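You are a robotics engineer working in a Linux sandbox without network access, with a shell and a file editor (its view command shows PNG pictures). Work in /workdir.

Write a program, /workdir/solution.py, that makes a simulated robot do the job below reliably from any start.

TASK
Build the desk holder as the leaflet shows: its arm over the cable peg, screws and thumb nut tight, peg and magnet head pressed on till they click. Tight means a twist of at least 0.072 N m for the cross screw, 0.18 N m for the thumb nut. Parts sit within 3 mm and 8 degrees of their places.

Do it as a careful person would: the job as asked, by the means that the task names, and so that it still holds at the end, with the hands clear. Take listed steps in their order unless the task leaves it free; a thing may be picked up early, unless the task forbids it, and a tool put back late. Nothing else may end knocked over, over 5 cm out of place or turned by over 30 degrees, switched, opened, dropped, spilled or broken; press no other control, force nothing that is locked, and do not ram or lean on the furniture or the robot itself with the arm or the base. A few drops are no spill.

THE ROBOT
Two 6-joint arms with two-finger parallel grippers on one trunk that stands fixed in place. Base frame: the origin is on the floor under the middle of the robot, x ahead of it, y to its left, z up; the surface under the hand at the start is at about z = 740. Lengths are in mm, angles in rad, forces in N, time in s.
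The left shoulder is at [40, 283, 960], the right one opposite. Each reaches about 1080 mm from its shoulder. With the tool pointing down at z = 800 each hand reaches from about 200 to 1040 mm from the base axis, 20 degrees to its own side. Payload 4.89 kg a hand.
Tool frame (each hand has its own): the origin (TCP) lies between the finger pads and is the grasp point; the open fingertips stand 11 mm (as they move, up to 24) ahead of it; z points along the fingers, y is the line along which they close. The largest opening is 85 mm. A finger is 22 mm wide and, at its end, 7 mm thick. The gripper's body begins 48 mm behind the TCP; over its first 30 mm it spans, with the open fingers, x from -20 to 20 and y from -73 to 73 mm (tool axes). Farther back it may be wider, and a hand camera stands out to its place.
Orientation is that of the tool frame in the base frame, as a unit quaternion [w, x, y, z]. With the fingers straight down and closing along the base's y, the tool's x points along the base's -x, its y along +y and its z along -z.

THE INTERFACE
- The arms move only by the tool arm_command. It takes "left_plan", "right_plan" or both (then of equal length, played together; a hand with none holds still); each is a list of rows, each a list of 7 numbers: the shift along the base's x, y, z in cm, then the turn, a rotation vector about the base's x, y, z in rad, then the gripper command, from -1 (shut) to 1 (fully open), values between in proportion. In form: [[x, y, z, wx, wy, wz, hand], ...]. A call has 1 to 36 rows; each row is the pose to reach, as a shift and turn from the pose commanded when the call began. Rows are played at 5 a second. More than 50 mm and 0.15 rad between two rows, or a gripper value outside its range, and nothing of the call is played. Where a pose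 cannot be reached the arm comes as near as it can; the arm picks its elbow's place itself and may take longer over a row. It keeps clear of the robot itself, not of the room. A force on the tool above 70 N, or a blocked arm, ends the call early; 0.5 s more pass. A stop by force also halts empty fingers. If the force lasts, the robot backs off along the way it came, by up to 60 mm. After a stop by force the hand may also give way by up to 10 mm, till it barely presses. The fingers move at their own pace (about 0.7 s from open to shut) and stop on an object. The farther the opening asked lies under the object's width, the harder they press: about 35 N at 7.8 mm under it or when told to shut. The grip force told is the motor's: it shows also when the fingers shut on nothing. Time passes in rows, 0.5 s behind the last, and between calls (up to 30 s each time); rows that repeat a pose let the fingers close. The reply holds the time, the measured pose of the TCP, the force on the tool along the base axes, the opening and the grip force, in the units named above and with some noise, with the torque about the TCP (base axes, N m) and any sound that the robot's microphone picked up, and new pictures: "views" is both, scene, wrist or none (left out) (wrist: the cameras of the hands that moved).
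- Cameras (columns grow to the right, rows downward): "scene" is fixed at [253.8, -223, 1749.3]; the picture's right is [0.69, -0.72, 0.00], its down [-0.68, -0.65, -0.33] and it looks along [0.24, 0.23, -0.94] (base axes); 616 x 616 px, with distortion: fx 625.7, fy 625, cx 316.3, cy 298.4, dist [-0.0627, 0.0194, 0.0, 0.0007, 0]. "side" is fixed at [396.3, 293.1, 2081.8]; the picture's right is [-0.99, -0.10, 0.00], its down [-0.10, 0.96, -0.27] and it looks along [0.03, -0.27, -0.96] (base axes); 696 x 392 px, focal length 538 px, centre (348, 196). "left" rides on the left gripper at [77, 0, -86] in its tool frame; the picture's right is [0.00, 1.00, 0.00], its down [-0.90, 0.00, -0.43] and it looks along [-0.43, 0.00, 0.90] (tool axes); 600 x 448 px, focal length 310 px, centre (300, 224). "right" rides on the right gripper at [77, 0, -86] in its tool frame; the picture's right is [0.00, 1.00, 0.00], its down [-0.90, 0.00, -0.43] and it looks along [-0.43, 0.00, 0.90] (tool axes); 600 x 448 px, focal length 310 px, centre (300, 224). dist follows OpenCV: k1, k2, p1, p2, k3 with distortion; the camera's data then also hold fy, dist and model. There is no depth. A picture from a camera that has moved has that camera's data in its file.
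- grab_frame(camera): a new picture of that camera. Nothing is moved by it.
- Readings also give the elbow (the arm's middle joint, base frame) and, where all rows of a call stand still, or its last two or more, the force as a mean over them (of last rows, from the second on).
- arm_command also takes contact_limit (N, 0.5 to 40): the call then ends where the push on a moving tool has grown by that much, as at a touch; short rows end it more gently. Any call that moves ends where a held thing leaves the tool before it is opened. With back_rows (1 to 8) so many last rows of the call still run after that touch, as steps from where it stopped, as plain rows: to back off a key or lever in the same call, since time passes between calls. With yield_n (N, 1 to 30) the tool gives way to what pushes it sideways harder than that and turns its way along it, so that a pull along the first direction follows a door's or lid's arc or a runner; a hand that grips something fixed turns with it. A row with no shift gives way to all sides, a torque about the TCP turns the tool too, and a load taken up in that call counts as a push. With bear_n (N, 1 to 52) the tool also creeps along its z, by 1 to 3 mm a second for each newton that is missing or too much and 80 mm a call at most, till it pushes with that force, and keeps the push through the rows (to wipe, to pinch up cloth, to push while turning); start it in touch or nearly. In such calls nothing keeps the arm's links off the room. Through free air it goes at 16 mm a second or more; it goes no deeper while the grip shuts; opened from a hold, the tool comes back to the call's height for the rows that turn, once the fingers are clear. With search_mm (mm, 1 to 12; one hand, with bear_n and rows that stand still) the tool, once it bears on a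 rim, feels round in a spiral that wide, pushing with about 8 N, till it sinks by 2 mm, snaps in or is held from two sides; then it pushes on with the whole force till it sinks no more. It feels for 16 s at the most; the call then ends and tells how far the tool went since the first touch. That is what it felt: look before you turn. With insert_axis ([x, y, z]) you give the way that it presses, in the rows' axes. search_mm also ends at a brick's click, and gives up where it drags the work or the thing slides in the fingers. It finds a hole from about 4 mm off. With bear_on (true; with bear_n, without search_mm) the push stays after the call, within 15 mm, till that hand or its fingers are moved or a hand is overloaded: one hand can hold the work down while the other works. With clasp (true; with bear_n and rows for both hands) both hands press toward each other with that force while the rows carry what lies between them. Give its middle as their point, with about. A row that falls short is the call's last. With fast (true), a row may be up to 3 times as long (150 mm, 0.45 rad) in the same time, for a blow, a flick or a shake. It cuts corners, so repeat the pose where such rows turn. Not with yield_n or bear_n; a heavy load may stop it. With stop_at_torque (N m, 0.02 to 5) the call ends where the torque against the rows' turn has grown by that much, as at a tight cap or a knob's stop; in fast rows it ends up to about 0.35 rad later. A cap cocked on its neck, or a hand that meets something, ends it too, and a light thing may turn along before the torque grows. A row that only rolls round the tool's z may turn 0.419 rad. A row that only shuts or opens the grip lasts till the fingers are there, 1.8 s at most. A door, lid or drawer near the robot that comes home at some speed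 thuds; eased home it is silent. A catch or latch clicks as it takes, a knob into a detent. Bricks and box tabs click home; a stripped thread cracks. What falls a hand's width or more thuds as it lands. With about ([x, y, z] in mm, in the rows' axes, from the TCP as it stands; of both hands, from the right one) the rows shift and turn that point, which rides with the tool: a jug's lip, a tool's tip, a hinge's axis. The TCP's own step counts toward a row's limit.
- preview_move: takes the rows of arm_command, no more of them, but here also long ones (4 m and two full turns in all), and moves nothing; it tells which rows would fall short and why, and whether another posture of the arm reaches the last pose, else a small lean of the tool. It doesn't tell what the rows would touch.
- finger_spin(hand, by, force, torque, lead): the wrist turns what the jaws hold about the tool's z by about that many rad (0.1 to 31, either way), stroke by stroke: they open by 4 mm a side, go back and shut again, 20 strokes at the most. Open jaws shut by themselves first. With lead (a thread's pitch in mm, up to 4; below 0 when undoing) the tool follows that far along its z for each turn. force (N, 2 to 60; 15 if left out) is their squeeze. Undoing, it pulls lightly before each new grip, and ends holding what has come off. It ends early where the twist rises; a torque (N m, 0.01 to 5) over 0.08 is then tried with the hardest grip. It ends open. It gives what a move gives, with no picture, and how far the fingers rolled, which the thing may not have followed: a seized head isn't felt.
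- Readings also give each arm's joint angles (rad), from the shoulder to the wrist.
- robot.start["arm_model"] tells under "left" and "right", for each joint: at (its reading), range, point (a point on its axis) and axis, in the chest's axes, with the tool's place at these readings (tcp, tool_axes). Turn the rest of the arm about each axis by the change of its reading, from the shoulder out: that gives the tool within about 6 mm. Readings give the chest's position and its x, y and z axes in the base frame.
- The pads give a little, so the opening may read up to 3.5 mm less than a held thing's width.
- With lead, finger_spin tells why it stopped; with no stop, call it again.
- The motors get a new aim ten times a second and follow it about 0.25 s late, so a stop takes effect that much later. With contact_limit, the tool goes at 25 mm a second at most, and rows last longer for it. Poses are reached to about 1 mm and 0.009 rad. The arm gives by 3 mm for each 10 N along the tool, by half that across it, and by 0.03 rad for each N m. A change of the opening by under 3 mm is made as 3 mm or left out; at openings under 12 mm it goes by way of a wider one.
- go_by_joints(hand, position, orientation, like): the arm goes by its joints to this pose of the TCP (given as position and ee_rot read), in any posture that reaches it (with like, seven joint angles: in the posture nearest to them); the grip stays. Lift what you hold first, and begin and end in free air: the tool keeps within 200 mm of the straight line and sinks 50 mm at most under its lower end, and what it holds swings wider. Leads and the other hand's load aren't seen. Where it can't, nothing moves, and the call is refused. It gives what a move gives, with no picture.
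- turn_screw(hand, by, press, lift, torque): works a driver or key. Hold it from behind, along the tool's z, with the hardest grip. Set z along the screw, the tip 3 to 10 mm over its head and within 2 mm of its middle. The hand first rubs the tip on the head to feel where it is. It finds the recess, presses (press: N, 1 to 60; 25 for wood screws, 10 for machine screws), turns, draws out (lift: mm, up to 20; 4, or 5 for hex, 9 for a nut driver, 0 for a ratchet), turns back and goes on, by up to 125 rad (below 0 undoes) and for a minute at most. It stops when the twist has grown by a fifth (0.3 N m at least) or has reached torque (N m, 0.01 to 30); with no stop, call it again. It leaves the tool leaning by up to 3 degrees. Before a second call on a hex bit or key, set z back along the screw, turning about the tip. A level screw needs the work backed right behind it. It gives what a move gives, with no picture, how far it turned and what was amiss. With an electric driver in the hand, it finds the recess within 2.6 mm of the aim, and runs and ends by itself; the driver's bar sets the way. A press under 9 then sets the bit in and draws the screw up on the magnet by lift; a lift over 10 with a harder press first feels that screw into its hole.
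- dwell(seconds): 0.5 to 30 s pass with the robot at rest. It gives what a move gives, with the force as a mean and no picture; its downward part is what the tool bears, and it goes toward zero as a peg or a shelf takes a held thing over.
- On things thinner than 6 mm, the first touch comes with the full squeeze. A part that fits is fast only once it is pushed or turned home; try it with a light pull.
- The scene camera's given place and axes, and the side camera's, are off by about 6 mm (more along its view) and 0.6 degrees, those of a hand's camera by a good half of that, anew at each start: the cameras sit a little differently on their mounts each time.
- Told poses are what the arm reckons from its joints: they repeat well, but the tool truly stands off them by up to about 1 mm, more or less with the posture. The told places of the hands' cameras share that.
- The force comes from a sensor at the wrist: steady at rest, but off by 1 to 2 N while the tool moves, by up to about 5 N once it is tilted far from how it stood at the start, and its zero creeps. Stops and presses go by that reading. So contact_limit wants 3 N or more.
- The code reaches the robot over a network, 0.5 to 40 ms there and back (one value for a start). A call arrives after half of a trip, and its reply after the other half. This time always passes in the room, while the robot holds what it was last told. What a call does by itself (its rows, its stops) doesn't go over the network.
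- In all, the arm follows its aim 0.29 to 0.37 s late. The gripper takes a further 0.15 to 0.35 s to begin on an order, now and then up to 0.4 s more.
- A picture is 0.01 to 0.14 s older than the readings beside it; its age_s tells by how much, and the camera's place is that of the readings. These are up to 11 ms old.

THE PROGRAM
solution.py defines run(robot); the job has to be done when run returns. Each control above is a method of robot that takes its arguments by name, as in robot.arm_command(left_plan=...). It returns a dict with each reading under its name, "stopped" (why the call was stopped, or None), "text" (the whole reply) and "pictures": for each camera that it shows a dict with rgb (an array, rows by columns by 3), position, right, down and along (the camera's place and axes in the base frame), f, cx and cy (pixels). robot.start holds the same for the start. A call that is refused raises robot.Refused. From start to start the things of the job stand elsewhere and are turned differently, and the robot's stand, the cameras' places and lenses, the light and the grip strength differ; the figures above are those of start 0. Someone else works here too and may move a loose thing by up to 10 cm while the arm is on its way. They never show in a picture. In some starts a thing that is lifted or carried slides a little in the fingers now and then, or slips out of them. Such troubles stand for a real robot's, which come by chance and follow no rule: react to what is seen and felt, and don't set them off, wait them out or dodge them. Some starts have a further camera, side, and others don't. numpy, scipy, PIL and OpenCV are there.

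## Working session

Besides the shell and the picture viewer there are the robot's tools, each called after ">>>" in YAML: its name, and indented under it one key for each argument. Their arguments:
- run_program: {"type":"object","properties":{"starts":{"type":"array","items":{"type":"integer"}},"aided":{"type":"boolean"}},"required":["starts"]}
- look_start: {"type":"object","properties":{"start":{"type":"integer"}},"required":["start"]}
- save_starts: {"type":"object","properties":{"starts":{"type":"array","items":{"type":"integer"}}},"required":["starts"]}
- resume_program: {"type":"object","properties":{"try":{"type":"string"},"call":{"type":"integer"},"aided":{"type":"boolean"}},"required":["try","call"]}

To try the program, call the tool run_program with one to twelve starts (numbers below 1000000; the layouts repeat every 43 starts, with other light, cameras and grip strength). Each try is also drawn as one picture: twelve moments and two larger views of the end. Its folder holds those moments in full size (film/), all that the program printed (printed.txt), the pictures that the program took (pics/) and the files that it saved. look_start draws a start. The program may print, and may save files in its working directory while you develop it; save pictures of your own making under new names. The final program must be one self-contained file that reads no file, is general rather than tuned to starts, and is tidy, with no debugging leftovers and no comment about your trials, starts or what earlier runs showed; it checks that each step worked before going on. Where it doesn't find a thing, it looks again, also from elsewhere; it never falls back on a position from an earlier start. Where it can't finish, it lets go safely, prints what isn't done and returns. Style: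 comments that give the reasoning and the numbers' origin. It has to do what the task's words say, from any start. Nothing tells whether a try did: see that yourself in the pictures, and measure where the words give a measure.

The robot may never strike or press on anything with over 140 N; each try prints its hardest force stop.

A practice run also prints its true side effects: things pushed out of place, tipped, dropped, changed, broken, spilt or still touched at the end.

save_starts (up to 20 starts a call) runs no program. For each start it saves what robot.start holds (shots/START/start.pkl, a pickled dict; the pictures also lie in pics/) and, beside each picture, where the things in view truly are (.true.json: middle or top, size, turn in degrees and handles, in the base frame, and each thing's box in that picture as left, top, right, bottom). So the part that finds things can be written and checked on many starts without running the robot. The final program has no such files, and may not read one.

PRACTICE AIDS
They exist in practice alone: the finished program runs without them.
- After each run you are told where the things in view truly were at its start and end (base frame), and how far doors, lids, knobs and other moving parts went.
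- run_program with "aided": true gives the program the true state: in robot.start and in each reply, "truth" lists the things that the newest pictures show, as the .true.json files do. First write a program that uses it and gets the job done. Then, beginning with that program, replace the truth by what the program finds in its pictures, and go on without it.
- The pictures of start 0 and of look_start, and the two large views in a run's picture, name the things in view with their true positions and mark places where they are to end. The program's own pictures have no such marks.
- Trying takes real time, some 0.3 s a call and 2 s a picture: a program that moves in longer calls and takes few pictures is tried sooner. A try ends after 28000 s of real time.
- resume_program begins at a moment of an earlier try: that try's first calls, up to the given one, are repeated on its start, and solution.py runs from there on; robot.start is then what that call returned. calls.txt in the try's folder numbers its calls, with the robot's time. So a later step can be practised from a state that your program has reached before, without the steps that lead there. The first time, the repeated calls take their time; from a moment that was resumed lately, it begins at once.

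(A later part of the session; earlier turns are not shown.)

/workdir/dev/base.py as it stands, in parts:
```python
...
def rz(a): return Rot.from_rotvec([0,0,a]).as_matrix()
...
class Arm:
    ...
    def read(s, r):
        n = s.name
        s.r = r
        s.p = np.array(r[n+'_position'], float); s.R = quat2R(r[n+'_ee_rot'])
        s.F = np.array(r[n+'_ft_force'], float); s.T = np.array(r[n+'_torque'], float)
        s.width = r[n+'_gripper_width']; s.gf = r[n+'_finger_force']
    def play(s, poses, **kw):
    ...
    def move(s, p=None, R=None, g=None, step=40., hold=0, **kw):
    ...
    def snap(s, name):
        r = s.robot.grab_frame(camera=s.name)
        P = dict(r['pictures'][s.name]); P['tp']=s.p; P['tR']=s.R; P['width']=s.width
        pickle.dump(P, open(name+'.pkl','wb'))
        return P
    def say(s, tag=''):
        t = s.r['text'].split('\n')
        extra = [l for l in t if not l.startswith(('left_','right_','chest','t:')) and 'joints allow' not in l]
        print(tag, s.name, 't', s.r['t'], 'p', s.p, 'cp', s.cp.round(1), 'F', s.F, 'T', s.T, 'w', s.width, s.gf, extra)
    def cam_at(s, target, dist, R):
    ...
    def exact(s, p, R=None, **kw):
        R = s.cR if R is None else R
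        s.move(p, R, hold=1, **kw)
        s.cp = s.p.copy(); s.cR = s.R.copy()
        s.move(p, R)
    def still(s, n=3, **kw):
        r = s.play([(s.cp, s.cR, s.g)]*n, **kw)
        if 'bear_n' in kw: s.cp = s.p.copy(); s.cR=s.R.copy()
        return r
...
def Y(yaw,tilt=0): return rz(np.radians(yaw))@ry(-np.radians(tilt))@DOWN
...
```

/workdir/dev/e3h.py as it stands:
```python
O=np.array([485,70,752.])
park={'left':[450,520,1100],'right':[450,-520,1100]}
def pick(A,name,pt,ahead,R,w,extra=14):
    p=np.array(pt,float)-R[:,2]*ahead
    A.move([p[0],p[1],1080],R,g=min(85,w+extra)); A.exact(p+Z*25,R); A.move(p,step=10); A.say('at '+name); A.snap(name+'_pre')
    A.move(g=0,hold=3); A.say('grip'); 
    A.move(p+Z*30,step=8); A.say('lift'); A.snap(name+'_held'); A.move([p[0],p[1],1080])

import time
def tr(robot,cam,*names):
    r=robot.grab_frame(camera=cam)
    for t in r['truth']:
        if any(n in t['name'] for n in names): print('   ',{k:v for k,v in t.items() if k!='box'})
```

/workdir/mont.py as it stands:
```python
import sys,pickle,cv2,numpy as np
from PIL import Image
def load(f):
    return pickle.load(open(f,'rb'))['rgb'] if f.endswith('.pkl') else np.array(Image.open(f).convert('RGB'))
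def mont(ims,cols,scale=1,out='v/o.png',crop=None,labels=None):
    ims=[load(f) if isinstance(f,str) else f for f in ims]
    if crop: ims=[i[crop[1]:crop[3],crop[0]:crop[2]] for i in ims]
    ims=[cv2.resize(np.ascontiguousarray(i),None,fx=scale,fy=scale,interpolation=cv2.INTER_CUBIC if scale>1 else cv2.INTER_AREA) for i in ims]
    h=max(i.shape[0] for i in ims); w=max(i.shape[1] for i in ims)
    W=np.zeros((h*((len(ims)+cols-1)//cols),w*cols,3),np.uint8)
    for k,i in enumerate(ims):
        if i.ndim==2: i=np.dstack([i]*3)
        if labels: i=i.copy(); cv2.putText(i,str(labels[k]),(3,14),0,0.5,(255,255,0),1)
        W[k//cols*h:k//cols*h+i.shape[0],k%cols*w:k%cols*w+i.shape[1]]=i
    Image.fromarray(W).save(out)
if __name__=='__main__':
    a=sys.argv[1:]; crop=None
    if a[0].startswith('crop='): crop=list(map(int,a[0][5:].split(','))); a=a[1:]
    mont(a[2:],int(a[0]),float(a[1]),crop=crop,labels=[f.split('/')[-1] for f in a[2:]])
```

```bash
cd /workdir; grep -v '^right_\|^chest\|41.0, 767\|^-*[0-9.]*$' runs/007_start11/printed.txt | sed 's/cp \[[^]]*\]//' | head -60
```

```text
start left t 262.0 p [549.9  99.6 944.4]  F [-0.8 -0.4 -0.8] T [ 0.06 -0.12 -0.01] w 29.0 34.2 ['taken']
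dwell left t 263.1 p [550.   99.5 944.4]  F [-0.8 -0.1 -0.7] T [ 0.03 -0.12  0.  ] w 29.0 34.8 []
dwell left t 264.1 p [550.   99.5 944.4]  F [-0.5 -0.3 -0.9] T [ 0.06 -0.08 -0.01] w 29.0 35.3 []
dwell left t 265.1 p [550.   99.5 944.4]  F [-0.9 -0.1 -0.6] T [ 0.01 -0.13 -0.01] w 29.0 35.2 []
t: 265.1
left_position: [550.0, 99.5, 944.4]
left_ee_rot: [-0.001, 0.979, 0.205, 0.001]
left_ft_force: [-0.9, -0.1, -0.6]
left_mean force: [-0.61, -0.11, -0.79]
left_torque: [0.01, -0.13, -0.01]
left_gripper_width: 29.0
left_finger_force: 35.2
left_joint angles: [0.349, 0.291, 0.0, 1.759, 2.051, 1.573, -2.379]
left_elbow: [171.9, 371.9, 1367.0]
bear left t 266.6 p [550.3  99.5 939.3]  F [-1.  -0.1 12.9] T [0.13 0.08 0.01] w 29.0 35.0 []
0 left t 267.7 p [549.9  99.7 939.3]  F [-0.9 -0.1 10.8] T [0.06 0.03 0.02] w 29.0 34.5 []
1 left t 268.9 p [550.8  99.  939.4]  F [-1.7  0.3 11.3] T [0.1  0.1  0.02] w 29.0 35.2 []
    cross screw [550.0, 99.0, 764.0] 29.0 0 [757.0, 771.0]
    cross screwdriver [553.0, 96.0, 870.0] -77.0 87 [767.0, 973.0]
2 left t 270.0 p [550.1  99.2 939.3]  F [-1.3  0.  10.7] T [0.06 0.01 0.01] w 29.0 34.7 []
3 left t 271.1 p [549.8  99.4 939.3]  F [-0.9 -0.3 11.7] T [0.09 0.05 0.04] w 29.0 35.2 []
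    cross screw [550.0, 99.0, 764.0] 23.0 0 [757.0, 771.0]
    cross screwdriver [552.0, 96.0, 870.0] -79.0 87 [767.0, 973.0]
4 left t 272.2 p [549.7  99.4 939.4]  F [-1.5 -0.2 10.7] T [ 0.09 -0.06  0.04] w 29.0 35.0 []
5 left t 273.4 p [550.7  98.7 939.3]  F [-1.  -0.1 10.6] T [0.11 0.07 0.01] w 29.0 34.4 []
    cross screw [550.0, 99.0, 764.0] 18.0 0 [757.0, 771.0]
    cross screwdriver [552.0, 95.0, 870.0] -89.0 87 [767.0, 973.0]
6 left t 274.5 p [550.4  98.8 939.2]  F [-1.3  0.  10.3] T [ 0.05 -0.01  0.  ] w 29.0 35.0 []
7 left t 275.6 p [550.1  98.7 939.3]  F [-0.8 -0.5 10.6] T [0.14 0.09 0.  ] w 29.0 34.5 []
    cross screw [550.0, 99.0, 764.0] 12.0 0 [757.0, 771.0]
    cross screwdriver [551.0, 95.0, 870.0] -91.0 87 [767.0, 973.0]
8 left t 276.8 p [549.6  99.  939.3]  F [-1.3  0.1 10.6] T [ 0.05 -0.04  0.  ] w 29.0 34.5 []
9 left t 277.9 p [549.2  99.4 939.4]  F [-1.4 -0.2 11.2] T [ 0.08 -0.07  0.02] w 29.0 34.4 []
    cross screw [550.0, 99.0, 764.0] 7.0 0 [757.0, 771.0]
    cross screwdriver [550.0, 95.0, 870.0] -92.0 87 [767.0, 973.0]
10 left t 279.0 p [549.4  99.3 939.4]  F [-1.2 -0.4 11.2] T [ 0.11 -0.04  0.  ] w 29.0 34.3 []
11 left t 280.1 p [549.6  99.2 939.4]  F [-0.9 -0.3 10.9] T [0.1  0.03 0.02] w 29.0 34.9 []
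    cross screw [550.0, 99.0, 764.0] 1.0 0 [757.0, 771.0]
    cross screwdriver [550.0, 95.0, 870.0] -100.0 87 [767.0, 973.0]
12 left t 281.3 p [549.3  99.4 939.4]  F [-1.1  0.2 11.4] T [ 0.03 -0.05  0.02] w 29.0 34.9 []
13 left t 282.2 p [549.7  98.1 939.4]  F [-0.7  0.2 10.3] T [ 0.16 -0.09  0.  ] w 29.0 34.8 ['left hand out of reach, approached as far as the arm can: row 1 (row 1: joint 6 at its end (1 is at the shoulder); short by 0.0 mm and 0.0 rad)']
    cross screw [550.0, 99.0, 764.0] -4.0 0 [757.0, 771.0]
    cross screwdriver [550.0, 95.0, 870.0] -106.0 87 [767.0, 973.0]
14 left t 283.2 p [549.7  97.5 939.3]  F [-0.5  0.9 10.4] T [ 0.27 -0.11 -0.01] w 29.0 34.3 ['left hand out of reach, approached as far as the arm can: row 1 (row 1: joint 6 at its end (1 is at the shoulder); short by 0.0 mm and 0.052 rad)']
15 left t 284.1 p [549.7  96.5 939.4]  F [-0.4  1.8 11. ] T [ 0.42 -0.04  0.  ] w 29.0 34.7 ['left hand out of reach, approached as far as the arm can: row 1 (row 1: joint 6 at its end (1 is at the shoulder); short by 0.0 mm and 0.052 rad)']
    cross screw [550.0, 99.0, 764.0] -4.0 0 [757.0, 771.0]
    cross screwdriver [550.0, 94.0, 870.0] -110.0 88 [767.0, 973.0]
```

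```bash
cd /workdir; sed -i "s/if any(n in t\['name'\] for n in names): print('   ',{k:v for k,v in t.items() if k!='box'})/if any(t['name'].endswith(n) for n in names): print('   ',t['name'],t['centre'],t['yaw'],t['tilt'],t['foot_top_z'])/" dev/e3h.py; sed -i "s/'cp', s.cp.round(1), //; s/print(tag, s.name, /print(tag, /; s/s.width, s.gf, extra/s.width, [e[:150] for e in extra]/" dev/base.py; cat > dev/e4.py <<'E'
def run(robot):
    L, Rr = Arm(robot,'left'), Arm(robot,'right')
    A=L; A.g=0
    A.say('start')
    A.play([(A.cp,rz(1.5*np.pi*i/12)@A.cR,0) for i in range(1,13)]); A.say('back')
    A.still(4,bear_n=12,bear_on=True); A.say('bear')
    A.play([(A.cp,rz(-.1*i)@A.cR,0) for i in range(1,30)],bear_n=12,bear_on=True,stop_at_torque=0.06); A.say('turn'); tr(robot,'left','cross screw')
    for k in range(22):
        R=rz(-0.06)@A.cR
        A.play([(A.cp,R,0)]*2,bear_n=12,bear_on=True); print(k,A.p[2],A.F,A.T,A.r['left_joint angles'][-1],A.r.get('heard'))
        if k%2: tr(robot,'left','cross screw')
E
cat dev/base.py dev/e3h.py dev/e4.py > solution.py
```

```text
(no output)
```

>>> resume_program:
  try: "runs/006_start11"
  call: 101
  aided: true

```text
start 11: the program ran to its end; ended at 299 s after 37 calls; force stops 0; side effects: desk driver is still touched; picture: runs/008_start11/film.png
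truly, at the start (base frame, mm): flanged column middle [605.0, 246.0, 815.0], turned -45.0 degrees; foot cover middle [326.0, 305.0, 759.0], turned -91.0 degrees; holder arm middle [560.0, -60.0, 773.0], turned -90.0 degrees; nylon washer middle [445.0, -60.0, 762.0], turned -90.0 degrees; cross screw middle [465.0, 190.0, 771.0], turned -90.0 degrees; thumb nut middle [620.0, 95.0, 759.0], turned -21.0 degrees; magnet head middle [376.0, -222.0, 761.0], turned 28.0 degrees; cable peg middle [449.0, -18.0, 764.0], turned -156.0 degrees; red-sealed box middle [656.0, 533.0, 807.0], turned -90.0 degrees; green-sealed box middle [598.0, 535.0, 807.0], turned -90.0 degrees; blue-sealed box middle [714.0, 535.0, 807.0], turned -90.0 degrees; cross screwdriver middle [503.0, 328.0, 854.0], turned 81.0 degrees; orange-sealed box middle [772.0, 533.0, 807.0], turned -90.0 degrees; ribbed foam stand middle [685.0, 535.0, 757.0], turned -90.0 degrees; desk holder leaflet middle [793.0, 179.0, 873.0], turned -94.0 degrees; weighted base middle [525.0, 70.0, 758.0], turned -90.0 degrees
truly, at the end (base frame, mm): flanged column middle [550.0, 70.0, 824.0], turned -90.0 degrees; foot cover middle [326.0, 305.0, 759.0], turned -91.0 degrees; holder arm middle [560.0, -60.0, 773.0], turned -90.0 degrees; nylon washer middle [445.0, -60.0, 762.0], turned -90.0 degrees; cross screw middle [550.0, 99.0, 763.0], turned 154.0 degrees; cross screw middle [550.0, 41.0, 767.0], turned -1.0 degrees; thumb nut middle [620.0, 95.0, 759.0], turned -21.0 degrees; magnet head middle [376.0, -222.0, 761.0], turned 28.0 degrees; cable peg middle [497.0, 70.0, 766.0], turned 161.0 degrees; cross screwdriver middle [554.0, 97.0, 870.0], turned -37.0 degrees; weighted base middle [525.0, 70.0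, 758.0], turned -90.0 degrees; desk holder pallet middle [485.0, 70.0, 781.0], turned -90.0 degrees; desk holder leaflet middle [793.0, 179.0, 873.0], turned -94.0 degrees; rework pallet middle [700.0, 80.0, 555.0], turned -90.0 degrees
935.4 [-0.9 -0.3 11.2] [0.09 0.01 0.01] -0.688 None
    cross screw [550.0, 99.0, 764.0] -138.0 0 [757.0, 771.0]
    cross screw [550.0, 41.0, 767.0] -1.0 0 [760.0, 774.0]
2 935.3 [-0.9 -0.2 10.7] [ 0.02 -0.07  0.01] -0.744 None
3 935.3 [-1.3 -0.5 11. ] [ 0.13 -0.03  0.02] -0.799 None
    cross screw [550.0, 99.0, 764.0] -144.0 0 [757.0, 771.0]
    cross screw [550.0, 41.0, 767.0] -1.0 0 [760.0, 774.0]
4 935.2 [-1.  -0.2 11.3] [ 0.08 -0.02  0.01] -0.864 None
5 935.5 [-0.9  0.  10.7] [ 0.08 -0.01  0.02] -0.929 None
    cross screw [550.0, 99.0, 763.0] -152.0 0 [756.0, 770.0]
    cross screw [550.0, 41.0, 767.0] -1.0 0 [760.0, 774.0]
6 935.4 [-1.3 -0.1 11.5] [-0.02 -0.05  0.  ] -0.99 None
7 935.5 [-1.2 -0.4 10.9] [0.05 0.03 0.02] -1.045 None
    cross screw [550.0, 99.0, 763.0] -158.0 0 [756.0, 770.0]
    cross screw [550.0, 41.0, 767.0] -1.0 0 [760.0, 774.0]
8 935.6 [-1.  -0.4 11.4] [ 0.11 -0.01  0.02] -1.107 None
9 935.5 [-1.1  0.  10.4] [ 0.05 -0.03  0.01] -1.164 None
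    cross screw [550.0, 99.0, 763.0] -165.0 0 [756.0, 770.0]
    cross screw [550.0, 41.0, 767.0] -1.0 0 [760.0, 774.0]
10 935.4 [-0.7 -0.4 11.1] [ 0.05 -0.01  0.02] -1.223 None
11 935.2 [-1.  0. 11.] [-0.04 -0.01  0.02] -1.293 None
    cross screw [550.0, 99.0, 763.0] -172.0 0 [756.0, 770.0]
    cross screw [550.0, 41.0, 767.0] -1.0 0 [760.0, 774.0]
12 935.2 [-1.  -0.5 10.8] [ 0.04 -0.04  0.01] -1.347 None
13 935.4 [-1.2 -0.9 10.9] [-0.01  0.06  0.02] -1.407 None
    cross screw [550.0, 99.0, 763.0] -179.0 0 [756.0, 770.0]
    cross screw [550.0, 41.0, 767.0] -1.0 0 [760.0, 774.0]
14 935.4 [-0.8 -0.5 11.1] [0.01 0.02 0.01] -1.468 None
15 935.4 [-1.  -0.9 11.4] [-0.02  0.09  0.02] -1.532 None
    cross screw [550.0, 99.0, 763.0] 174.0 0 [756.0, 770.0]
    cross screw [550.0, 41.0, 767.0] -1.0 0 [760.0, 774.0]
16 935.4 [-1.6 -1.  10.7] [ 0.14 -0.01  0.02] -1.587 None
17 935.4 [-0.8  0.  11.1] [0.06 0.01 0.  ] -1.649 None
    cross screw [550.0, 99.0, 763.0] 167.0 0 [756.0, 770.0]
    cross screw [550.0, 41.0, 767.0] -1.0 0 [760.0, 774.0]
18 935.3 [-0.8 -0.7 11.4] [0.15 0.01 0.01] -1.702 None
19 935.2 [-1.3 -1.  11.1] [0.02 0.03 0.03] -1.768 None
    cross screw [550.0, 99.0, 763.0] 161.0 0 [756.0, 770.0]
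    cross screw [550.0, 41.0, 767.0] -1.0 0 [760.0, 774.0]
20 935.3 [-2.  -0.2 11.3] [ 0.02 -0.03  0.02] -1.833 None
21 935.0 [-1.6 -0.7 10.9] [ 0.05 -0.05  0.01] -1.89 None
    cross screw [550.0, 99.0, 763.0] 154.0 0 [756.0, 770.0]
    cross screw [550.0, 41.0, 767.0] -1.0 0 [760.0, 774.0]
```

```bash
cd /workdir; head -6 runs/008_start11/printed.txt; cat > dev/e4.py <<'E'
def run(robot):
    L, Rr = Arm(robot,'left'), Arm(robot,'right')
    A=L; A.g=0
    A.say('start')
    for st in range(2):
        A.play([(A.cp,rz(1.5*np.pi*i/12)@A.cR,0) for i in range(1,13)]); A.say('back')
        A.still(4,bear_n=10,bear_on=True); A.say('bear')
        A.play([(A.cp,rz(-1.5*np.pi*i/32)@A.cR,0) for i in range(1,33)],bear_n=10,bear_on=True,stop_at_torque=0.06); A.say('turn'); tr(robot,'left','cross screw')
        if A.r['stopped']: break
        A.cp=A.p.copy(); A.move(A.cp+Z*8)
    for k in range(24):
        R=rz(-0.06)@A.cR
        A.play([(A.cp,R,0)]*2,bear_n=10,bear_on=True); print(k,A.p[2],A.F,A.T,A.r['left_joint angles'][-1],A.r.get('heard'),[t['yaw'] for t in robot.grab_frame(camera='left')['truth'] if t['name']=='cross screw'])
E
cat dev/base.py dev/e3h.py dev/e4.py > solution.py
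```

```text
start t 262.0 p [550.2  99.6 944.5] F [-0.8 -0.4 -0.8] T [ 0.06 -0.12 -0.01] w 29.0 ['taken']
back t 265.4 p [550.4  99.5 944.6] F [-0.2 -0.4 -0.9] T [ 0.06 -0.05  0.01] w 29.0 []
bear t 267.0 p [551.1  99.1 935.9] F [-2.6  1.1 18.3] T [0.18 0.19 0.02] w 29.0 []
turn t 273.7 p [550.2  98.7 935.5] F [-0.8  0.2 11. ] T [ 0.01 -0.02  0.02] w 29.0 []
    cross screw [550.0, 99.0, 764.0] -131.0 0 [757.0, 771.0]
    cross screw [550.0, 41.0, 767.0] -1.0 0 [760.0, 774.0]
```

>>> resume_program:
  try: "runs/006_start11"
  call: 101
  aided: true

```text
start 11: the program ran to its end; ended at 313 s after 57 calls; force stops 0; side effects: desk driver is still touched; picture: runs/009_start11/film.png
truly, at the start (base frame, mm): flanged column middle [605.0, 246.0, 815.0], turned -45.0 degrees; foot cover middle [326.0, 305.0, 759.0], turned -91.0 degrees; holder arm middle [560.0, -60.0, 773.0], turned -90.0 degrees; nylon washer middle [445.0, -60.0, 762.0], turned -90.0 degrees; cross screw middle [465.0, 190.0, 771.0], turned -90.0 degrees; thumb nut middle [620.0, 95.0, 759.0], turned -21.0 degrees; magnet head middle [376.0, -222.0, 761.0], turned 28.0 degrees; cable peg middle [449.0, -18.0, 764.0], turned -156.0 degrees; red-sealed box middle [656.0, 533.0, 807.0], turned -90.0 degrees; green-sealed box middle [598.0, 535.0, 807.0], turned -90.0 degrees; blue-sealed box middle [714.0, 535.0, 807.0], turned -90.0 degrees; cross screwdriver middle [503.0, 328.0, 854.0], turned 81.0 degrees; orange-sealed box middle [772.0, 533.0, 807.0], turned -90.0 degrees; ribbed foam stand middle [685.0, 535.0, 757.0], turned -90.0 degrees; desk holder leaflet middle [793.0, 179.0, 873.0], turned -94.0 degrees; weighted base middle [525.0, 70.0, 758.0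], turned -90.0 degrees
truly, at the end (base frame, mm): flanged column middle [550.0, 70.0, 824.0], turned -91.0 degrees; foot cover middle [326.0, 305.0, 759.0], turned -91.0 degrees; holder arm middle [560.0, -60.0, 773.0], turned -90.0 degrees; nylon washer middle [445.0, -60.0, 762.0], turned -90.0 degrees; cross screw middle [550.0, 99.0, 763.0], turned -120.0 degrees; cross screw middle [550.0, 41.0, 767.0], turned -1.0 degrees; thumb nut middle [620.0, 95.0, 759.0], turned -21.0 degrees; magnet head middle [376.0, -222.0, 761.0], turned 28.0 degrees; cable peg middle [497.0, 70.0, 766.0], turned 161.0 degrees; cross screwdriver middle [554.0, 97.0, 869.0], turned -43.0 degrees; weighted base middle [525.0, 70.0, 758.0], turned -90.0 degrees; desk holder pallet middle [485.0, 70.0, 781.0], turned -90.0 degrees; desk holder leaflet middle [793.0, 179.0, 873.0], turned -94.0 degrees; rework pallet middle [700.0, 80.0, 555.0], turned -90.0 degrees
  99.6 944.5] F [-0.2 -0.4 -0.8] T [ 0.06 -0.04  0.01] w 29.0 []
bear t 267.0 p [550.9  98.9 939.5] F [-2.   0.5 13.6] T [0.09 0.08 0.  ] w 29.0 []
turn t 274.1 p [550.1  98.9 938.8] F [-0.9 -0.1  8.5] T [0.06 0.01 0.01] w 29.0 []
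    cross screw [550.0, 99.0, 763.0] 125.0 0 [756.0, 770.0]
    cross screw [550.0, 41.0, 767.0] -1.0 0 [760.0, 774.0]
back t 278.1 p [549.9 100.  942.2] F [-0.5 -0.2 -0.6] T [ 0.04 -0.09  0.01] w 29.0 []
bear t 279.6 p [550.4  99.5 938.8] F [-1.1 -0.5 11.2] T [ 0.04 -0.05  0.01] w 29.0 []
turn t 285.3 p [549.   99.  938.5] F [-0.5 -0.6  1.2] T [ 0.1  -0.09  0.02] w 29.0 ['stopped in row 21 (left hand): the torque grew by the amount asked; the commanded pose is now the measured one']
    cross screw [550.0, 99.0, 763.0] -44.0 0 [756.0, 770.0]
    cross screw [550.0, 41.0, 767.0] -1.0 0 [760.0, 774.0]
0 938.5 [-1.8  0.2  9.1] [0.1  0.   0.06] -0.632 None [-44.0, -1.0]
1 938.5 [-1.9 -0.3  9.2] [ 0.17 -0.01  0.08] -0.693 None [-46.0, -1.0]
2 938.4 [-1.7 -0.4  9.1] [0.14 0.02 0.1 ] -0.754 None [-49.0, -1.0]
3 938.4 [-1.6  0.1  9.8] [0.13 0.08 0.11] -0.812 None [-53.0, -1.0]
4 938.4 [-1.2 -0.1  9.7] [0.13 0.11 0.15] -0.871 None [-56.0, -1.0]
5 938.4 [-1.2 -0.2  9.3] [0.13 0.09 0.18] -0.929 None [-59.0, -1.0]
6 938.2 [-1.3  0.   8.9] [0.11 0.09 0.19] -0.986 None [-63.0, -1.0]
7 938.2 [-1.4  0.1  8.7] [0.08 0.04 0.23] -1.044 None [-66.0, -1.0]
8 938.4 [-1.8  0.2  9.3] [0.08 0.   0.27] -1.107 None [-69.0, -1.0]
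9 938.4 [-1.7 -0.1  9.1] [0.1  0.05 0.3 ] -1.164 None [-73.0, -1.0]
10 938.4 [-1.8  0.3  9.5] [0.08 0.11 0.33] -1.222 None [-76.0, -1.0]
11 938.5 [-2.   0.1  9.3] [0.12 0.01 0.32] -1.288 None [-80.0, -1.0]
12 938.5 [-1.3 -0.2  9. ] [0.1  0.05 0.33] -1.34 None [-83.0, -1.0]
13 938.5 [-1.6 -0.2  9.4] [0.13 0.09 0.38] -1.401 None [-86.0, -1.0]
14 938.5 [-1.4 -0.2  8.7] [0.18 0.05 0.41] -1.459 None [-90.0, -1.0]
15 938.2 [-1.8  0.2  9.2] [ 0.17 -0.04  0.44] -1.525 None [-93.0, -1.0]
16 938.5 [-1.2  0.   9.1] [0.23 0.05 0.49] -1.583 None [-96.0, -1.0]
17 938.3 [-1.7 -0.3  9.2] [ 0.29 -0.01  0.5 ] -1.639 None [-100.0, -1.0]
18 938.3 [-1.   0.6  9.5] [0.18 0.04 0.54] -1.695 None [-103.0, -1.0]
19 938.3 [-1.4  0.3  9.5] [0.17 0.03 0.54] -1.758 None [-107.0, -1.0]
20 938.3 [-1.2  0.3  8.8] [0.24 0.01 0.6 ] -1.815 None [-110.0, -1.0]
21 938.4 [-1.3  0.1  9. ] [0.23 0.04 0.6 ] -1.878 None [-113.0, -1.0]
22 938.5 [-1.   0.3  9.1] [0.27 0.01 0.65] -1.936 None [-117.0, -1.0]
23 938.5 [-1.1  0.7  9.2] [0.19 0.02 0.66] -1.991 None [-120.0, -1.0]
```

```bash
cd /workdir; head -9 runs/009_start11/printed.txt
```

```text
start t 262.0 p [550.2  99.6 944.5] F [-0.8 -0.4 -0.8] T [ 0.06 -0.12 -0.01] w 29.0 ['taken']
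back t 265.4 p [550.2  99.6 944.5] F [-0.2 -0.4 -0.8] T [ 0.06 -0.04  0.01] w 29.0 []
bear t 267.0 p [550.9  98.9 939.5] F [-2.   0.5 13.6] T [0.09 0.08 0.  ] w 29.0 []
turn t 274.1 p [550.1  98.9 938.8] F [-0.9 -0.1  8.5] T [0.06 0.01 0.01] w 29.0 []
    cross screw [550.0, 99.0, 763.0] 125.0 0 [756.0, 770.0]
    cross screw [550.0, 41.0, 767.0] -1.0 0 [760.0, 774.0]
back t 278.1 p [549.9 100.  942.2] F [-0.5 -0.2 -0.6] T [ 0.04 -0.09  0.01] w 29.0 []
bear t 279.6 p [550.4  99.5 938.8] F [-1.1 -0.5 11.2] T [ 0.04 -0.05  0.01] w 29.0 []
turn t 285.3 p [549.   99.  938.5] F [-0.5 -0.6  1.2] T [ 0.1  -0.09  0.02] w 29.0 ['stopped in row 21 (left hand): the torque grew by the amount asked; the commanded pose is now the measured one']
```

```bash
cd /workdir
cat > dev/e4.py <<'E'
def screw_on(robot,A):
    for st in range(12):
        j=A.r['left_joint angles'][-1]; k=int((2.95-j)/(np.pi/2)); a=k*np.pi/2
        if k: A.play([(A.cp,rz(a*i/(4*k))@A.cR,0) for i in range(1,4*k+1)])
        A.still(4,bear_n=8,bear_on=True); A.say('bear')
        A.play([(A.cp,rz(-1.5*np.pi*i/16)@A.cR,0) for i in range(1,17)],bear_n=10,bear_on=True,stop_at_torque=0.07); A.say('turn'); tr(robot,'left','cross screw')
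        stop=A.r['stopped']
        A.cp=A.p.copy(); A.move(A.cp+Z*8)
        if stop: break
def run(robot):
    L, Rr = Arm(robot,'left'), Arm(robot,'right')
    A=Rr; p0=A.cp.copy()
    for d in [0,0,0,.2,.4,.6,.8,1,1,1,.8,.6,.4,.2,0,5,0,5,0,-5,0]:
        A.move(p0+[d,0,0]); print(d,(A.p-A.cp).round(1),end=' ')
    print()
    A=L; A.g=0
    screw_on(robot,A)
    A.move(A.cp+Z*140); p=O+[65,-29,9+14+176]
    A.move([p[0],p[1],1085],Y(-60)); A.move(R=Y(0)); A.exact(p+Z*5)
    r=robot.turn_screw(hand='left',by=2,press=10,lift=4,torque=0.15); A.read(r); A.say('screw'); A.cp=A.p.copy(); A.cR=A.R.copy(); print(A.R[:,2],r['left_joint angles'])
    screw_on(robot,A)
    A.move(A.cp+Z*140); p=O+[19.5,255,176]
    A.move([p[0],p[1],1085],Y(-60)); A.move(R=Y(0)); A.exact(p+Z*76); A.snap('drv_over'); A.move(p+Z*60,step=1.5,contact_limit=5); A.say('in'); A.move(p-Z*2,step=3,contact_limit=6); A.say('home')
    A.move(g=45,hold=2); A.move(A.cp+Z*150); tr(robot,'left','driver')
E
cat dev/base.py dev/e3h.py dev/e4.py > solution.py
```

```text
(no output)
```

>>> resume_program:
  try: "runs/006_start11"
  call: 101
  aided: true

```text
start 11: the program ran to its end; ended at 430 s after 88 calls; force stops 0; side effects: none; picture: runs/010_start11/film.png
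truly, at the start (base frame, mm): flanged column middle [605.0, 246.0, 815.0], turned -45.0 degrees; foot cover middle [326.0, 305.0, 759.0], turned -91.0 degrees; holder arm middle [560.0, -60.0, 773.0], turned -90.0 degrees; nylon washer middle [445.0, -60.0, 762.0], turned -90.0 degrees; cross screw middle [465.0, 190.0, 771.0], turned -90.0 degrees; thumb nut middle [620.0, 95.0, 759.0], turned -21.0 degrees; magnet head middle [376.0, -222.0, 761.0], turned 28.0 degrees; cable peg middle [449.0, -18.0, 764.0], turned -156.0 degrees; red-sealed box middle [656.0, 533.0, 807.0], turned -90.0 degrees; green-sealed box middle [598.0, 535.0, 807.0], turned -90.0 degrees; blue-sealed box middle [714.0, 535.0, 807.0], turned -90.0 degrees; cross screwdriver middle [503.0, 328.0, 854.0], turned 81.0 degrees; orange-sealed box middle [772.0, 533.0, 807.0], turned -90.0 degrees; ribbed foam stand middle [685.0, 535.0, 757.0], turned -90.0 degrees; desk holder leaflet middle [793.0, 179.0, 873.0], turned -94.0 degrees; weighted base middle [525.0, 70.0, 758.0], turned -90.0 degrees
truly, at the end (base frame, mm): flanged column middle [554.0, 170.0, 829.0], turned -165.0 degrees; foot cover middle [326.0, 305.0, 759.0], turned -91.0 degrees; holder arm middle [560.0, -60.0, 773.0], turned -90.0 degrees; nylon washer middle [445.0, -60.0, 762.0], turned -90.0 degrees; cross screw middle [582.0, 173.0, 768.0], turned -128.0 degrees; cross screw middle [526.0, 158.0, 769.0], turned 53.0 degrees; thumb nut middle [620.0, 95.0, 759.0], turned -21.0 degrees; magnet head middle [376.0, -222.0, 761.0], turned 28.0 degrees; cable peg middle [540.0, 217.0, 768.0], turned 86.0 degrees; cross screwdriver middle [503.0, 329.0, 854.0], turned 76.0 degrees; weighted base middle [548.0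, 190.0, 762.0], turned -165.0 degrees; green-sealed box middle [598.0, 535.0, 807.0], turned -90.0 degrees; red-sealed box middle [656.0, 533.0, 807.0], turned -90.0 degrees; blue-sealed box middle [714.0, 535.0, 807.0], turned -90.0 degrees; desk holder leaflet middle [793.0, 179.0, 873.0], turned -94.0 degrees; desk holder pallet middle [485.0, 70.0, 781.0], turned -90.0 degrees
0.02] w 29.0 []
    cross screw [550.0, 99.0, 763.0] -54.0 0 [756.0, 770.0]
    cross screw [550.0, 41.0, 767.0] -36.0 0 [760.0, 774.0]
bear t 346.7 p [550.3  41.1 942.2] F [-1.9  0.3  9.2] T [0.11 0.   0.01] w 29.0 []
turn t 350.6 p [549.3  41.8 941.5] F [-0.5  0.1  8.1] T [0.04 0.01 0.03] w 29.0 []
    cross screw [550.0, 99.0, 763.0] -54.0 0 [756.0, 770.0]
    cross screw [550.0, 41.0, 766.0] 55.0 0 [759.0, 773.0]
bear t 356.2 p [549.7  41.1 941.3] F [-1.3  0.2  9.7] T [ 0.13  0.09 -0.01] w 29.0 []
turn t 361.3 p [549.6  41.2 940.8] F [-0.8  0.2  9.2] T [0.02 0.   0.02] w 29.0 []
    cross screw [550.0, 99.0, 763.0] -54.0 0 [756.0, 770.0]
    cross screw [550.0, 41.0, 765.0] 145.0 0 [758.0, 772.0]
bear t 366.9 p [549.5  40.7 940.9] F [-1.5 -0.1 11.4] T [0.16 0.09 0.02] w 29.0 []
turn t 370.8 p [550.4  41.  940.2] F [-1.6  0.  10. ] T [ 0.14 -0.02  0.02] w 29.0 []
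    cross screw [550.0, 99.0, 763.0] -54.0 0 [756.0, 770.0]
    cross screw [550.0, 41.0, 765.0] -124.0 0 [758.0, 772.0]
bear t 376.4 p [549.8  40.7 938.4] F [-1.9  0.4 11.8] T [0.18 0.08 0.01] w 29.0 []
turn t 380.3 p [549.2  40.7 937.8] F [-1.4 -0.5  9.2] T [-0.01 -0.12  0.01] w 29.0 []
    cross screw [550.0, 99.0, 763.0] -54.0 0 [756.0, 770.0]
    cross screw [550.0, 41.0, 764.0] -33.0 0 [757.0, 771.0]
bear t 386.0 p [550.1  41.  937.8] F [-1.7 -0.3 12. ] T [0.28 0.1  0.01] w 29.0 []
turn t 389.9 p [549.4  41.8 937.2] F [-1.4 -0.9  9.3] T [ 0.03 -0.01  0.01] w 29.0 []
    cross screw [550.0, 99.0, 763.0] -54.0 0 [756.0, 770.0]
    cross screw [550.0, 41.0, 764.0] 57.0 0 [757.0, 771.0]
bear t 395.5 p [550.6  40.9 937. ] F [-1.5  0.1 10.2] T [0.16 0.08 0.01] w 29.0 []
turn t 399.4 p [550.8  40.7 936.7] F [-1.7  0.2  9.5] T [0.07 0.01 0.03] w 29.0 []
    cross screw [550.0, 99.0, 763.0] -54.0 0 [756.0, 770.0]
    cross screw [550.0, 41.0, 763.0] 148.0 0 [756.0, 770.0]
bear t 404.9 p [550.1  41.2 936.6] F [-1.6  0.3  9.4] T [0.17 0.04 0.03] w 29.0 []
turn t 406.1 p [549.9  41.3 936.6] F [-0.7 -0.4  1.3] T [ 0.15 -0.03 -0.1 ] w 29.0 ['stopped in row 4 (left hand): the torque grew by the amount asked; the commanded pose is now the measured one']
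    cross screw [550.0, 99.0, 763.0] -54.0 0 [756.0, 770.0]
    cross screw [550.0, 41.0, 763.0] 123.0 0 [756.0, 770.0]
in t 421.5 p [503.2 324.6 988.2] F [-0.5 -0.4 -0.4] T [ 0.04 -0.07  0.02] w 29.0 []
home t 426.4 p [503.7 324.6 926.2] F [-0.8 -0.2 -0.5] T [ 0.03 -0.14  0.04] w 29.0 []
    cross screwdriver [503.0, 329.0, 854.0] 76.0 86 [751.0, 957.0]
```

```bash
cd /workdir; head -16 runs/010_start11/printed.txt; tail -1 runs/010_start11/calls.txt
```

```text
0 [ 0.  -0.1  0. ] 0 [ 0.  -0.1  0. ] 0 [ 0.  -0.1  0. ] 0.2 [-0.2 -0.1  0. ] 0.4 [-0.4 -0.1  0. ] 0.6 [-0.6 -0.1  0. ] 0.8 [ 0.2 -0.4  0.3] 1 [ 0.  -0.4  0.3] 1 [ 0.  -0.4  0.3] 1 [ 0.  -0.4  0.3] 0.8 [ 0.2 -0.4  0.3] 0.6 [ 0.4 -0.4  0.3] 0.4 [-0.5  0.   0.1] 0.2 [-0.3  0.   0.1] 0 [-0.1  0.   0.1] 5 [0.5 0.2 0.1] 0 [ 0.2 -0.1  0.3] 5 [ 0.3 -0.1  0.4] 0 [0.1 0.1 0.3] -5 [ 0.4 -0.1  0.3] 0 [-0.2 -0.1  0.1] 
bear t 286.1 p [550.9  99.1 939.5] F [-1.7 -0.3 11.2] T [0.17 0.06 0.03] w 29.0 []
turn t 290.1 p [549.7  99.  939. ] F [-0.4 -0.2 10.1] T [ 0.07 -0.03  0.03] w 29.0 []
    cross screw [550.0, 99.0, 763.0] 125.0 0 [756.0, 770.0]
    cross screw [550.0, 41.0, 767.0] -1.0 0 [760.0, 774.0]
bear t 295.6 p [550.7  99.9 938.7] F [-1.4 -0.4 10.8] T [ 0.   -0.06  0.  ] w 29.0 []
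turn t 298.6 p [549.7  98.9 938.4] F [-0.9 -0.5  1.9] T [ 0.1   0.03 -0.12] w 29.0 ['stopped in row 12 (left hand): the torque grew by the amount asked; the commanded pose is now the measured one']
    cross screw [550.0, 99.0, 763.0] -54.0 0 [756.0, 770.0]
    cross screw [550.0, 41.0, 767.0] -1.0 0 [760.0, 774.0]
screw t 332.4 p [549.5  40.5 944.1] F [-0.7  0.2 -0.3] T [ 0.  -0.1  0. ] w 29.0 ['turned: 1.972']
[ 0.    0.01 -1.  ] [0.445, 0.367, 0.0, 1.655, 2.019, 1.578, -1.859]
bear t 337.1 p [549.1  41.5 942.6] F [-0.7  0.2  8.1] T [ 0.02 -0.11  0.01] w 29.0 []
turn t 341.2 p [549.8  41.1 942. ] F [-0.4 -0.5  8.7] T [ 0.05 -0.09  0.02] w 29.0 []
    cross screw [550.0, 99.0, 763.0] -54.0 0 [756.0, 770.0]
    cross screw [550.0, 41.0, 767.0] -36.0 0 [760.0, 774.0]
bear t 346.7 p [550.3  41.1 942.2] F [-1.9  0.3  9.2] T [0.11 0.   0.01] w 29.0 []
189 429.9 s grab_frame
```

```bash
cd /workdir; R=runs/010_start11; ls $R/film; grep -n "" $R/calls.txt | tail -18 | cut -d: -f2 | tr '\n' ';'; python3 mont.py 3 1 $(ls $R/film/* | tail -2) $R/drv_over.pkl
```

```text
00_262s.png
01_277s.png
02_277s.png
03_294s.png
04_332s.png
05_351s.png
06_351s.png
07_371s.png
08_391s.png
09_414s.png
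10_414s.png
11_430s.png
172 399.4 s grab_frame;173 400.3 s arm_command;174 403.4 s arm_command;175 404.9 s arm_command;176 406.1 s arm_command;177 406.1 s grab_frame;178 407.0 s arm_command;179 408.5 s arm_command;180 413.8 s arm_command;181 416.2 s arm_command;182 417.7 s arm_command;183 418.6 s arm_command;184 418.6 s grab_frame;185 421.5 s arm_command;186 426.4 s arm_command;187 428.4 s arm_command;188 429.9 s arm_command;189 429.9 s grab_frame;
```

View /workdir/v/o.png

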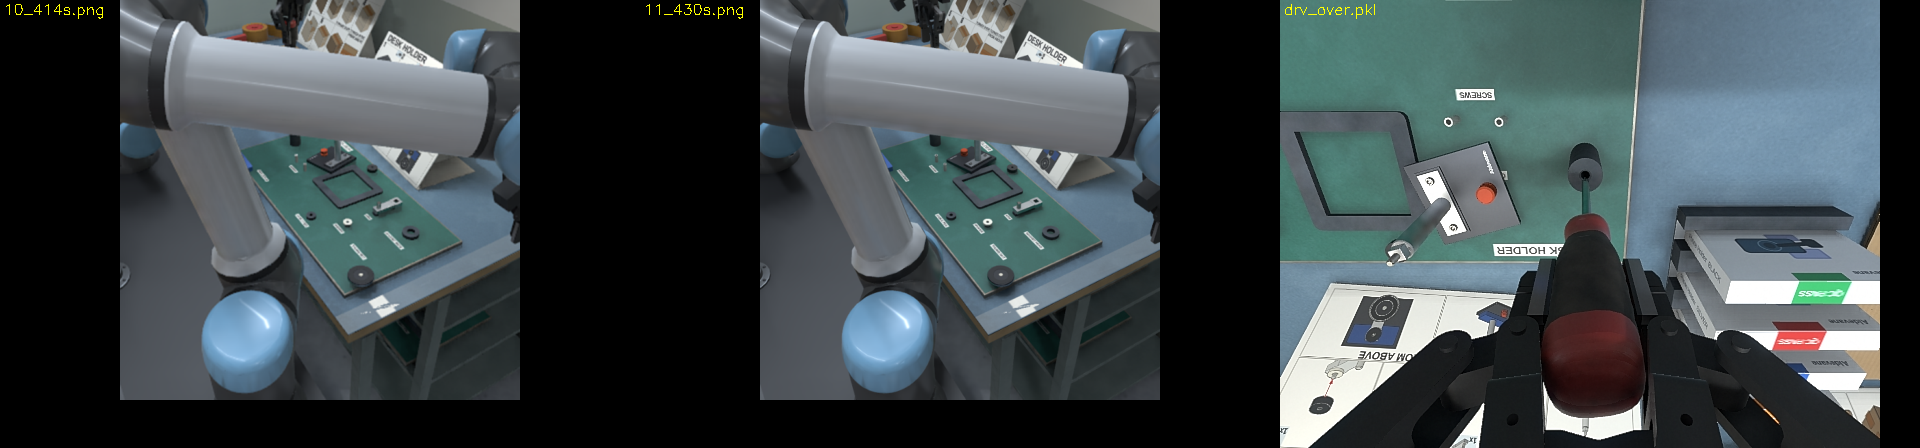

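```bash
cd /workdir
python3 - <<'E'
s=open('dev/e4.py').read()
s=s[:s.index('def run')]
s=s.replace("A.cp=A.p.copy(); A.move(A.cp+Z*8)","A.cp=A.p.copy(); A.still(3); A.say('rest'); A.move(A.cp+Z*8,step=2); A.say('out')")
s+='''def run(robot):
    L, Rr = Arm(robot,'left'), Arm(robot,'right')
    A=L; A.g=0
    screw_on(robot,A)
    A.move(A.cp+Z*140); p=O+[19.5,255,176]
    A.move([p[0],p[1],1085],Y(-60)); A.move(R=Y(0)); A.exact(p+Z*76); A.move(p+Z*60,step=1.5,contact_limit=5); A.say('in'); A.move(p-Z*2,step=3,contact_limit=6); A.say('home')
    A.move(g=45,hold=2); A.move(A.cp+Z*150); tr(robot,'left','driver')
    R=Y(-91,12); pick(A,'cover',np.array([326,305,761.])+rz(np.radians(-1))@[0,30,0],17,R,35)
    R=Y(-90,12); p=O+[65,30,18]-R[:,2]*17
    A.move([p[0],p[1],1080],R); A.exact(p+Z*132); A.snap('cover_over'); A.move(p+Z*110,step=3,contact_limit=4); A.say('sq'); A.move(p+Z*88,step=1,contact_limit=4); A.say('shaft'); A.snap('cover_shaft');tr(robot,'left','cover')
    A.move(p-Z*2,step=3,contact_limit=5); A.say('down'); A.snap('cover_down');tr(robot,'left','cover')
    A.move(g=46,hold=2); A.move(A.cp+Z*25); A.snap('cover_done'); A.move(A.cp+Z*280); A.move(park['left'])
    A=Rr
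    R=Y(0); pick(A,'arm',O+[75,-130,13],19,R,20)
    p=O+[65-25.5,0,119+19]
    A.move([p[0],p[1],1080],R); A.exact(p+Z*24); A.snap('arm_over'); A.move(p-Z*3,step=1,contact_limit=4); A.say('arm'); A.snap('arm_down');tr(robot,'right','arm')
    A.move(g=34,hold=2); A.move(A.cp+Z*45); A.snap('arm_done'); A.move(A.cp+Z*100)
    pick(A,'washer',O+[-40,-130,10],22.5,R,22)
    p=O+[65,0,126+22.5]
    A.move([p[0],p[1],1080],R); A.exact(p+Z*14); A.snap('washer_over'); A.move(p-Z*3,step=1,contact_limit=4); A.say('washer'); tr(robot,'right','washer')
    A.move(g=34,hold=2); A.move(A.cp+Z*35); A.snap('washer_done'); A.move(A.cp+Z*100)
    pick(A,'nut',[620,95,752],27,R,28)
    p=O+[65,0,135+27]
    A.move([p[0],p[1],1080],R); A.exact(p+Z*4); A.snap('nut_over'); A.move(p-Z*6,step=.7,contact_limit=4); A.say('nut'); tr(robot,'right','nut')
    A.still(4,bear_n=4); A.say('bear'); tr(robot,'right','nut')
    for k in range(4):
        r=robot.finger_spin(hand='right',by=20,force=15,torque=0.3,lead=1.0); A.read(r); A.say('spin'); tr(robot,'right','nut')
        if r['stopped']: break
    A.cp=A.p.copy(); A.cR=A.R.copy(); A.g=A.width
    A.move(A.cp+Z*35); A.snap('nut_done'); A.move(A.cp+Z*100)
    pick(A,'head',[376,-222,752],27,R,56)
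    p=O+[12,0,140+27]
    A.move([p[0],p[1],1080],R); A.exact(p+Z*4); A.snap('head_over'); A.move(p-Z*16,step=1,contact_limit=4); A.say('head'); tr(robot,'right','head')
    for f in (10,20,30,40,50):
        A.still(5,bear_n=f); A.say(f'press{f}'); tr(robot,'right','head')
        if A.r.get('heard'): break
    A.move(g=70,hold=2); A.move(A.cp+Z*45); A.snap('head_done'); A.move(A.cp+Z*100)
'''
open('dev/e4.py','w').write(s)
E
cat dev/base.py dev/e3h.py dev/e4.py > solution.py
```

```text
(no output)
```

>>> resume_program:
  try: "runs/006_start11"
  call: 101
  aided: true

```text
start 11: the program ran to its end; ended at 616 s after 135 calls; force stops 0; side effects: none; picture: runs/011_start11/film.png
truly, at the start (base frame, mm): flanged column middle [605.0, 246.0, 815.0], turned -45.0 degrees; foot cover middle [326.0, 305.0, 759.0], turned -91.0 degrees; holder arm middle [560.0, -60.0, 773.0], turned -90.0 degrees; nylon washer middle [445.0, -60.0, 762.0], turned -90.0 degrees; cross screw middle [465.0, 190.0, 771.0], turned -90.0 degrees; thumb nut middle [620.0, 95.0, 759.0], turned -21.0 degrees; magnet head middle [376.0, -222.0, 761.0], turned 28.0 degrees; cable peg middle [449.0, -18.0, 764.0], turned -156.0 degrees; red-sealed box middle [656.0, 533.0, 807.0], turned -90.0 degrees; green-sealed box middle [598.0, 535.0, 807.0], turned -90.0 degrees; blue-sealed box middle [714.0, 535.0, 807.0], turned -90.0 degrees; cross screwdriver middle [503.0, 328.0, 854.0], turned 81.0 degrees; orange-sealed box middle [772.0, 533.0, 807.0], turned -90.0 degrees; ribbed foam stand middle [685.0, 535.0, 757.0], turned -90.0 degrees; desk holder leaflet middle [793.0, 179.0, 873.0], turned -94.0 degrees; weighted base middle [525.0, 70.0,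 758.0], turned -90.0 degrees
truly, at the end (base frame, mm): flanged column middle [550.0, 70.0, 824.0], turned -90.0 degrees; foot cover middle [404.0, 255.0, 759.0], turned -88.0 degrees; holder arm middle [524.0, 70.0, 879.0], turned -91.0 degrees; nylon washer middle [550.0, 70.0, 878.0], turned -59.0 degrees; cross screw middle [550.0, 99.0, 763.0], turned -55.0 degrees; cross screw middle [550.0, 41.0, 767.0], turned -1.0 degrees; thumb nut middle [550.0, 70.0, 887.0], turned -41.0 degrees; magnet head middle [498.0, 71.0, 892.0], turned 28.0 degrees; cable peg middle [497.0, 70.0, 766.0], turned 161.0 degrees; weighted base middle [525.0, 70.0, 758.0], turned -90.0 degrees; desk holder pallet middle [485.0, 70.0, 781.0], turned -90.0 degrees; cross screwdriver middle [502.0, 329.0, 854.0], turned 95.0 degrees; green-sealed box middle [598.0, 535.0, 807.0], turned -90.0 degrees; red-sealed box middle [656.0, 533.0, 807.0], turned -90.0 degrees; desk holder leaflet middle [793.0, 179.0, 873.0], turned -94.0 degrees; blue-sealed box middle [714.0, 535.0, 807.0], turned -90.0 degrees
4 -0.03 -0.02] w 22.1 []
washer t 390.5 p [549.7  70.  900.6] F [-0.4  0.1  0.8] T [ 0.01 -0.09 -0.01] w 21.1 ["stopped in row 17 (right hand): the force on the tool changed by as much as was asked; the commanded pose now lies on the row's line, as far along as "]
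    nylon washer [550.0, 70.0, 878.0] -59.0 0 [876.0, 880.0]
at nut t 400.4 p [620.2  95.3 779.4] F [0.  0.  0.4] T [-0.01  0.01  0.  ] w 41.9 []
grip t 402.4 p [620.   95.2 778.9] F [-0.2  0.4  0.8] T [-0.02 -0.02 -0.01] w 26.1 []
lift t 403.9 p [620.1  94.9 808.5] F [-0.1 -0.1 -0.8] T [ 0.03 -0.03 -0.02] w 26.1 []
nut t 412.9 p [550.8  70.4 912.8] F [0.3 0.2 0.7] T [-0.01 -0.02 -0.02] w 26.1 ["stopped in row 12 (right hand): the force on the tool changed by as much as was asked; the commanded pose now lies on the row's line, as far along as "]
    thumb nut [550.0, 70.0, 893.0] -22.0 0 [886.0, 900.0]
bear t 414.4 p [550.8  70.4 912.8] F [-0.6 -0.8  4.7] T [ 0.    0.   -0.01] w 26.1 []
    thumb nut [550.0, 70.0, 893.0] -22.0 0 [886.0, 900.0]
spin t 480.8 p [550.6  70.3 910.6] F [-0.1  0.2 -0.2] T [-0.02 -0.03 -0.02] w 39.3 ['fingers rolled: 17.802', 'strokes: 7']
    thumb nut [550.0, 70.0, 890.0] 39.0 0 [883.0, 897.0]
spin t 546.9 p [549.9  70.  909. ] F [-0.3 -0.4 -0.1] T [ 0.05 -0.05 -0.02] w 39.3 ['fingers rolled: 15.708', 'strokes: 6']
    thumb nut [550.0, 70.0, 888.0] -142.0 0 [881.0, 895.0]
spin t 585.0 p [550.7  70.5 909.2] F [-0.4 -0.3 -0.4] T [ 0.05 -0.08 -0.02] w 39.3 ['fingers rolled: 4.59', 'strokes: 4', 'stopped: the twist at the wrist rose to the torque asked for']
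    thumb nut [550.0, 70.0, 887.0] -41.0 0 [880.0, 894.0]
at head t 594.3 p [ 376.4 -222.1  778.8] F [-0.2  0.4  0.3] T [-0.06 -0.05 -0.01] w 70.0 []
grip t 596.5 p [ 376.3 -222.2  778.9] F [0.1 0.2 0.5] T [-0.04  0.   -0.02] w 55.4 []
lift t 598.0 p [ 375.9 -222.4  808.8] F [-0.3  0.  -0.7] T [ 0.   -0.07 -0.02] w 55.4 []
head t 607.6 p [498.   70.4 916.4] F [ 1.3 -0.1  0.1] T [-0.01 -0.05 -0.01] w 55.4 ["stopped in row 10 (right hand): the force on the tool changed by as much as was asked; the commanded pose now lies on the row's line, as far along as "]
    magnet head [498.0, 71.0, 898.0] 28.0 1 [888.0, 908.0]
press10 t 609.3 p [497.8  70.5 913.8] F [ 2.6 -1.4  9.3] T [ 0.04 -0.07  0.  ] w 55.4 []
    magnet head [498.0, 71.0, 896.0] 28.0 1 [886.0, 905.0]
press20 t 611.1 p [497.9  70.7 909.6] F [ 0.6 -3.1 20.6] T [-0.02  0.02  0.  ] w 55.4 ['heard: snap']
    magnet head [498.0, 71.0, 892.0] 28.0 1 [882.0, 901.0]
```

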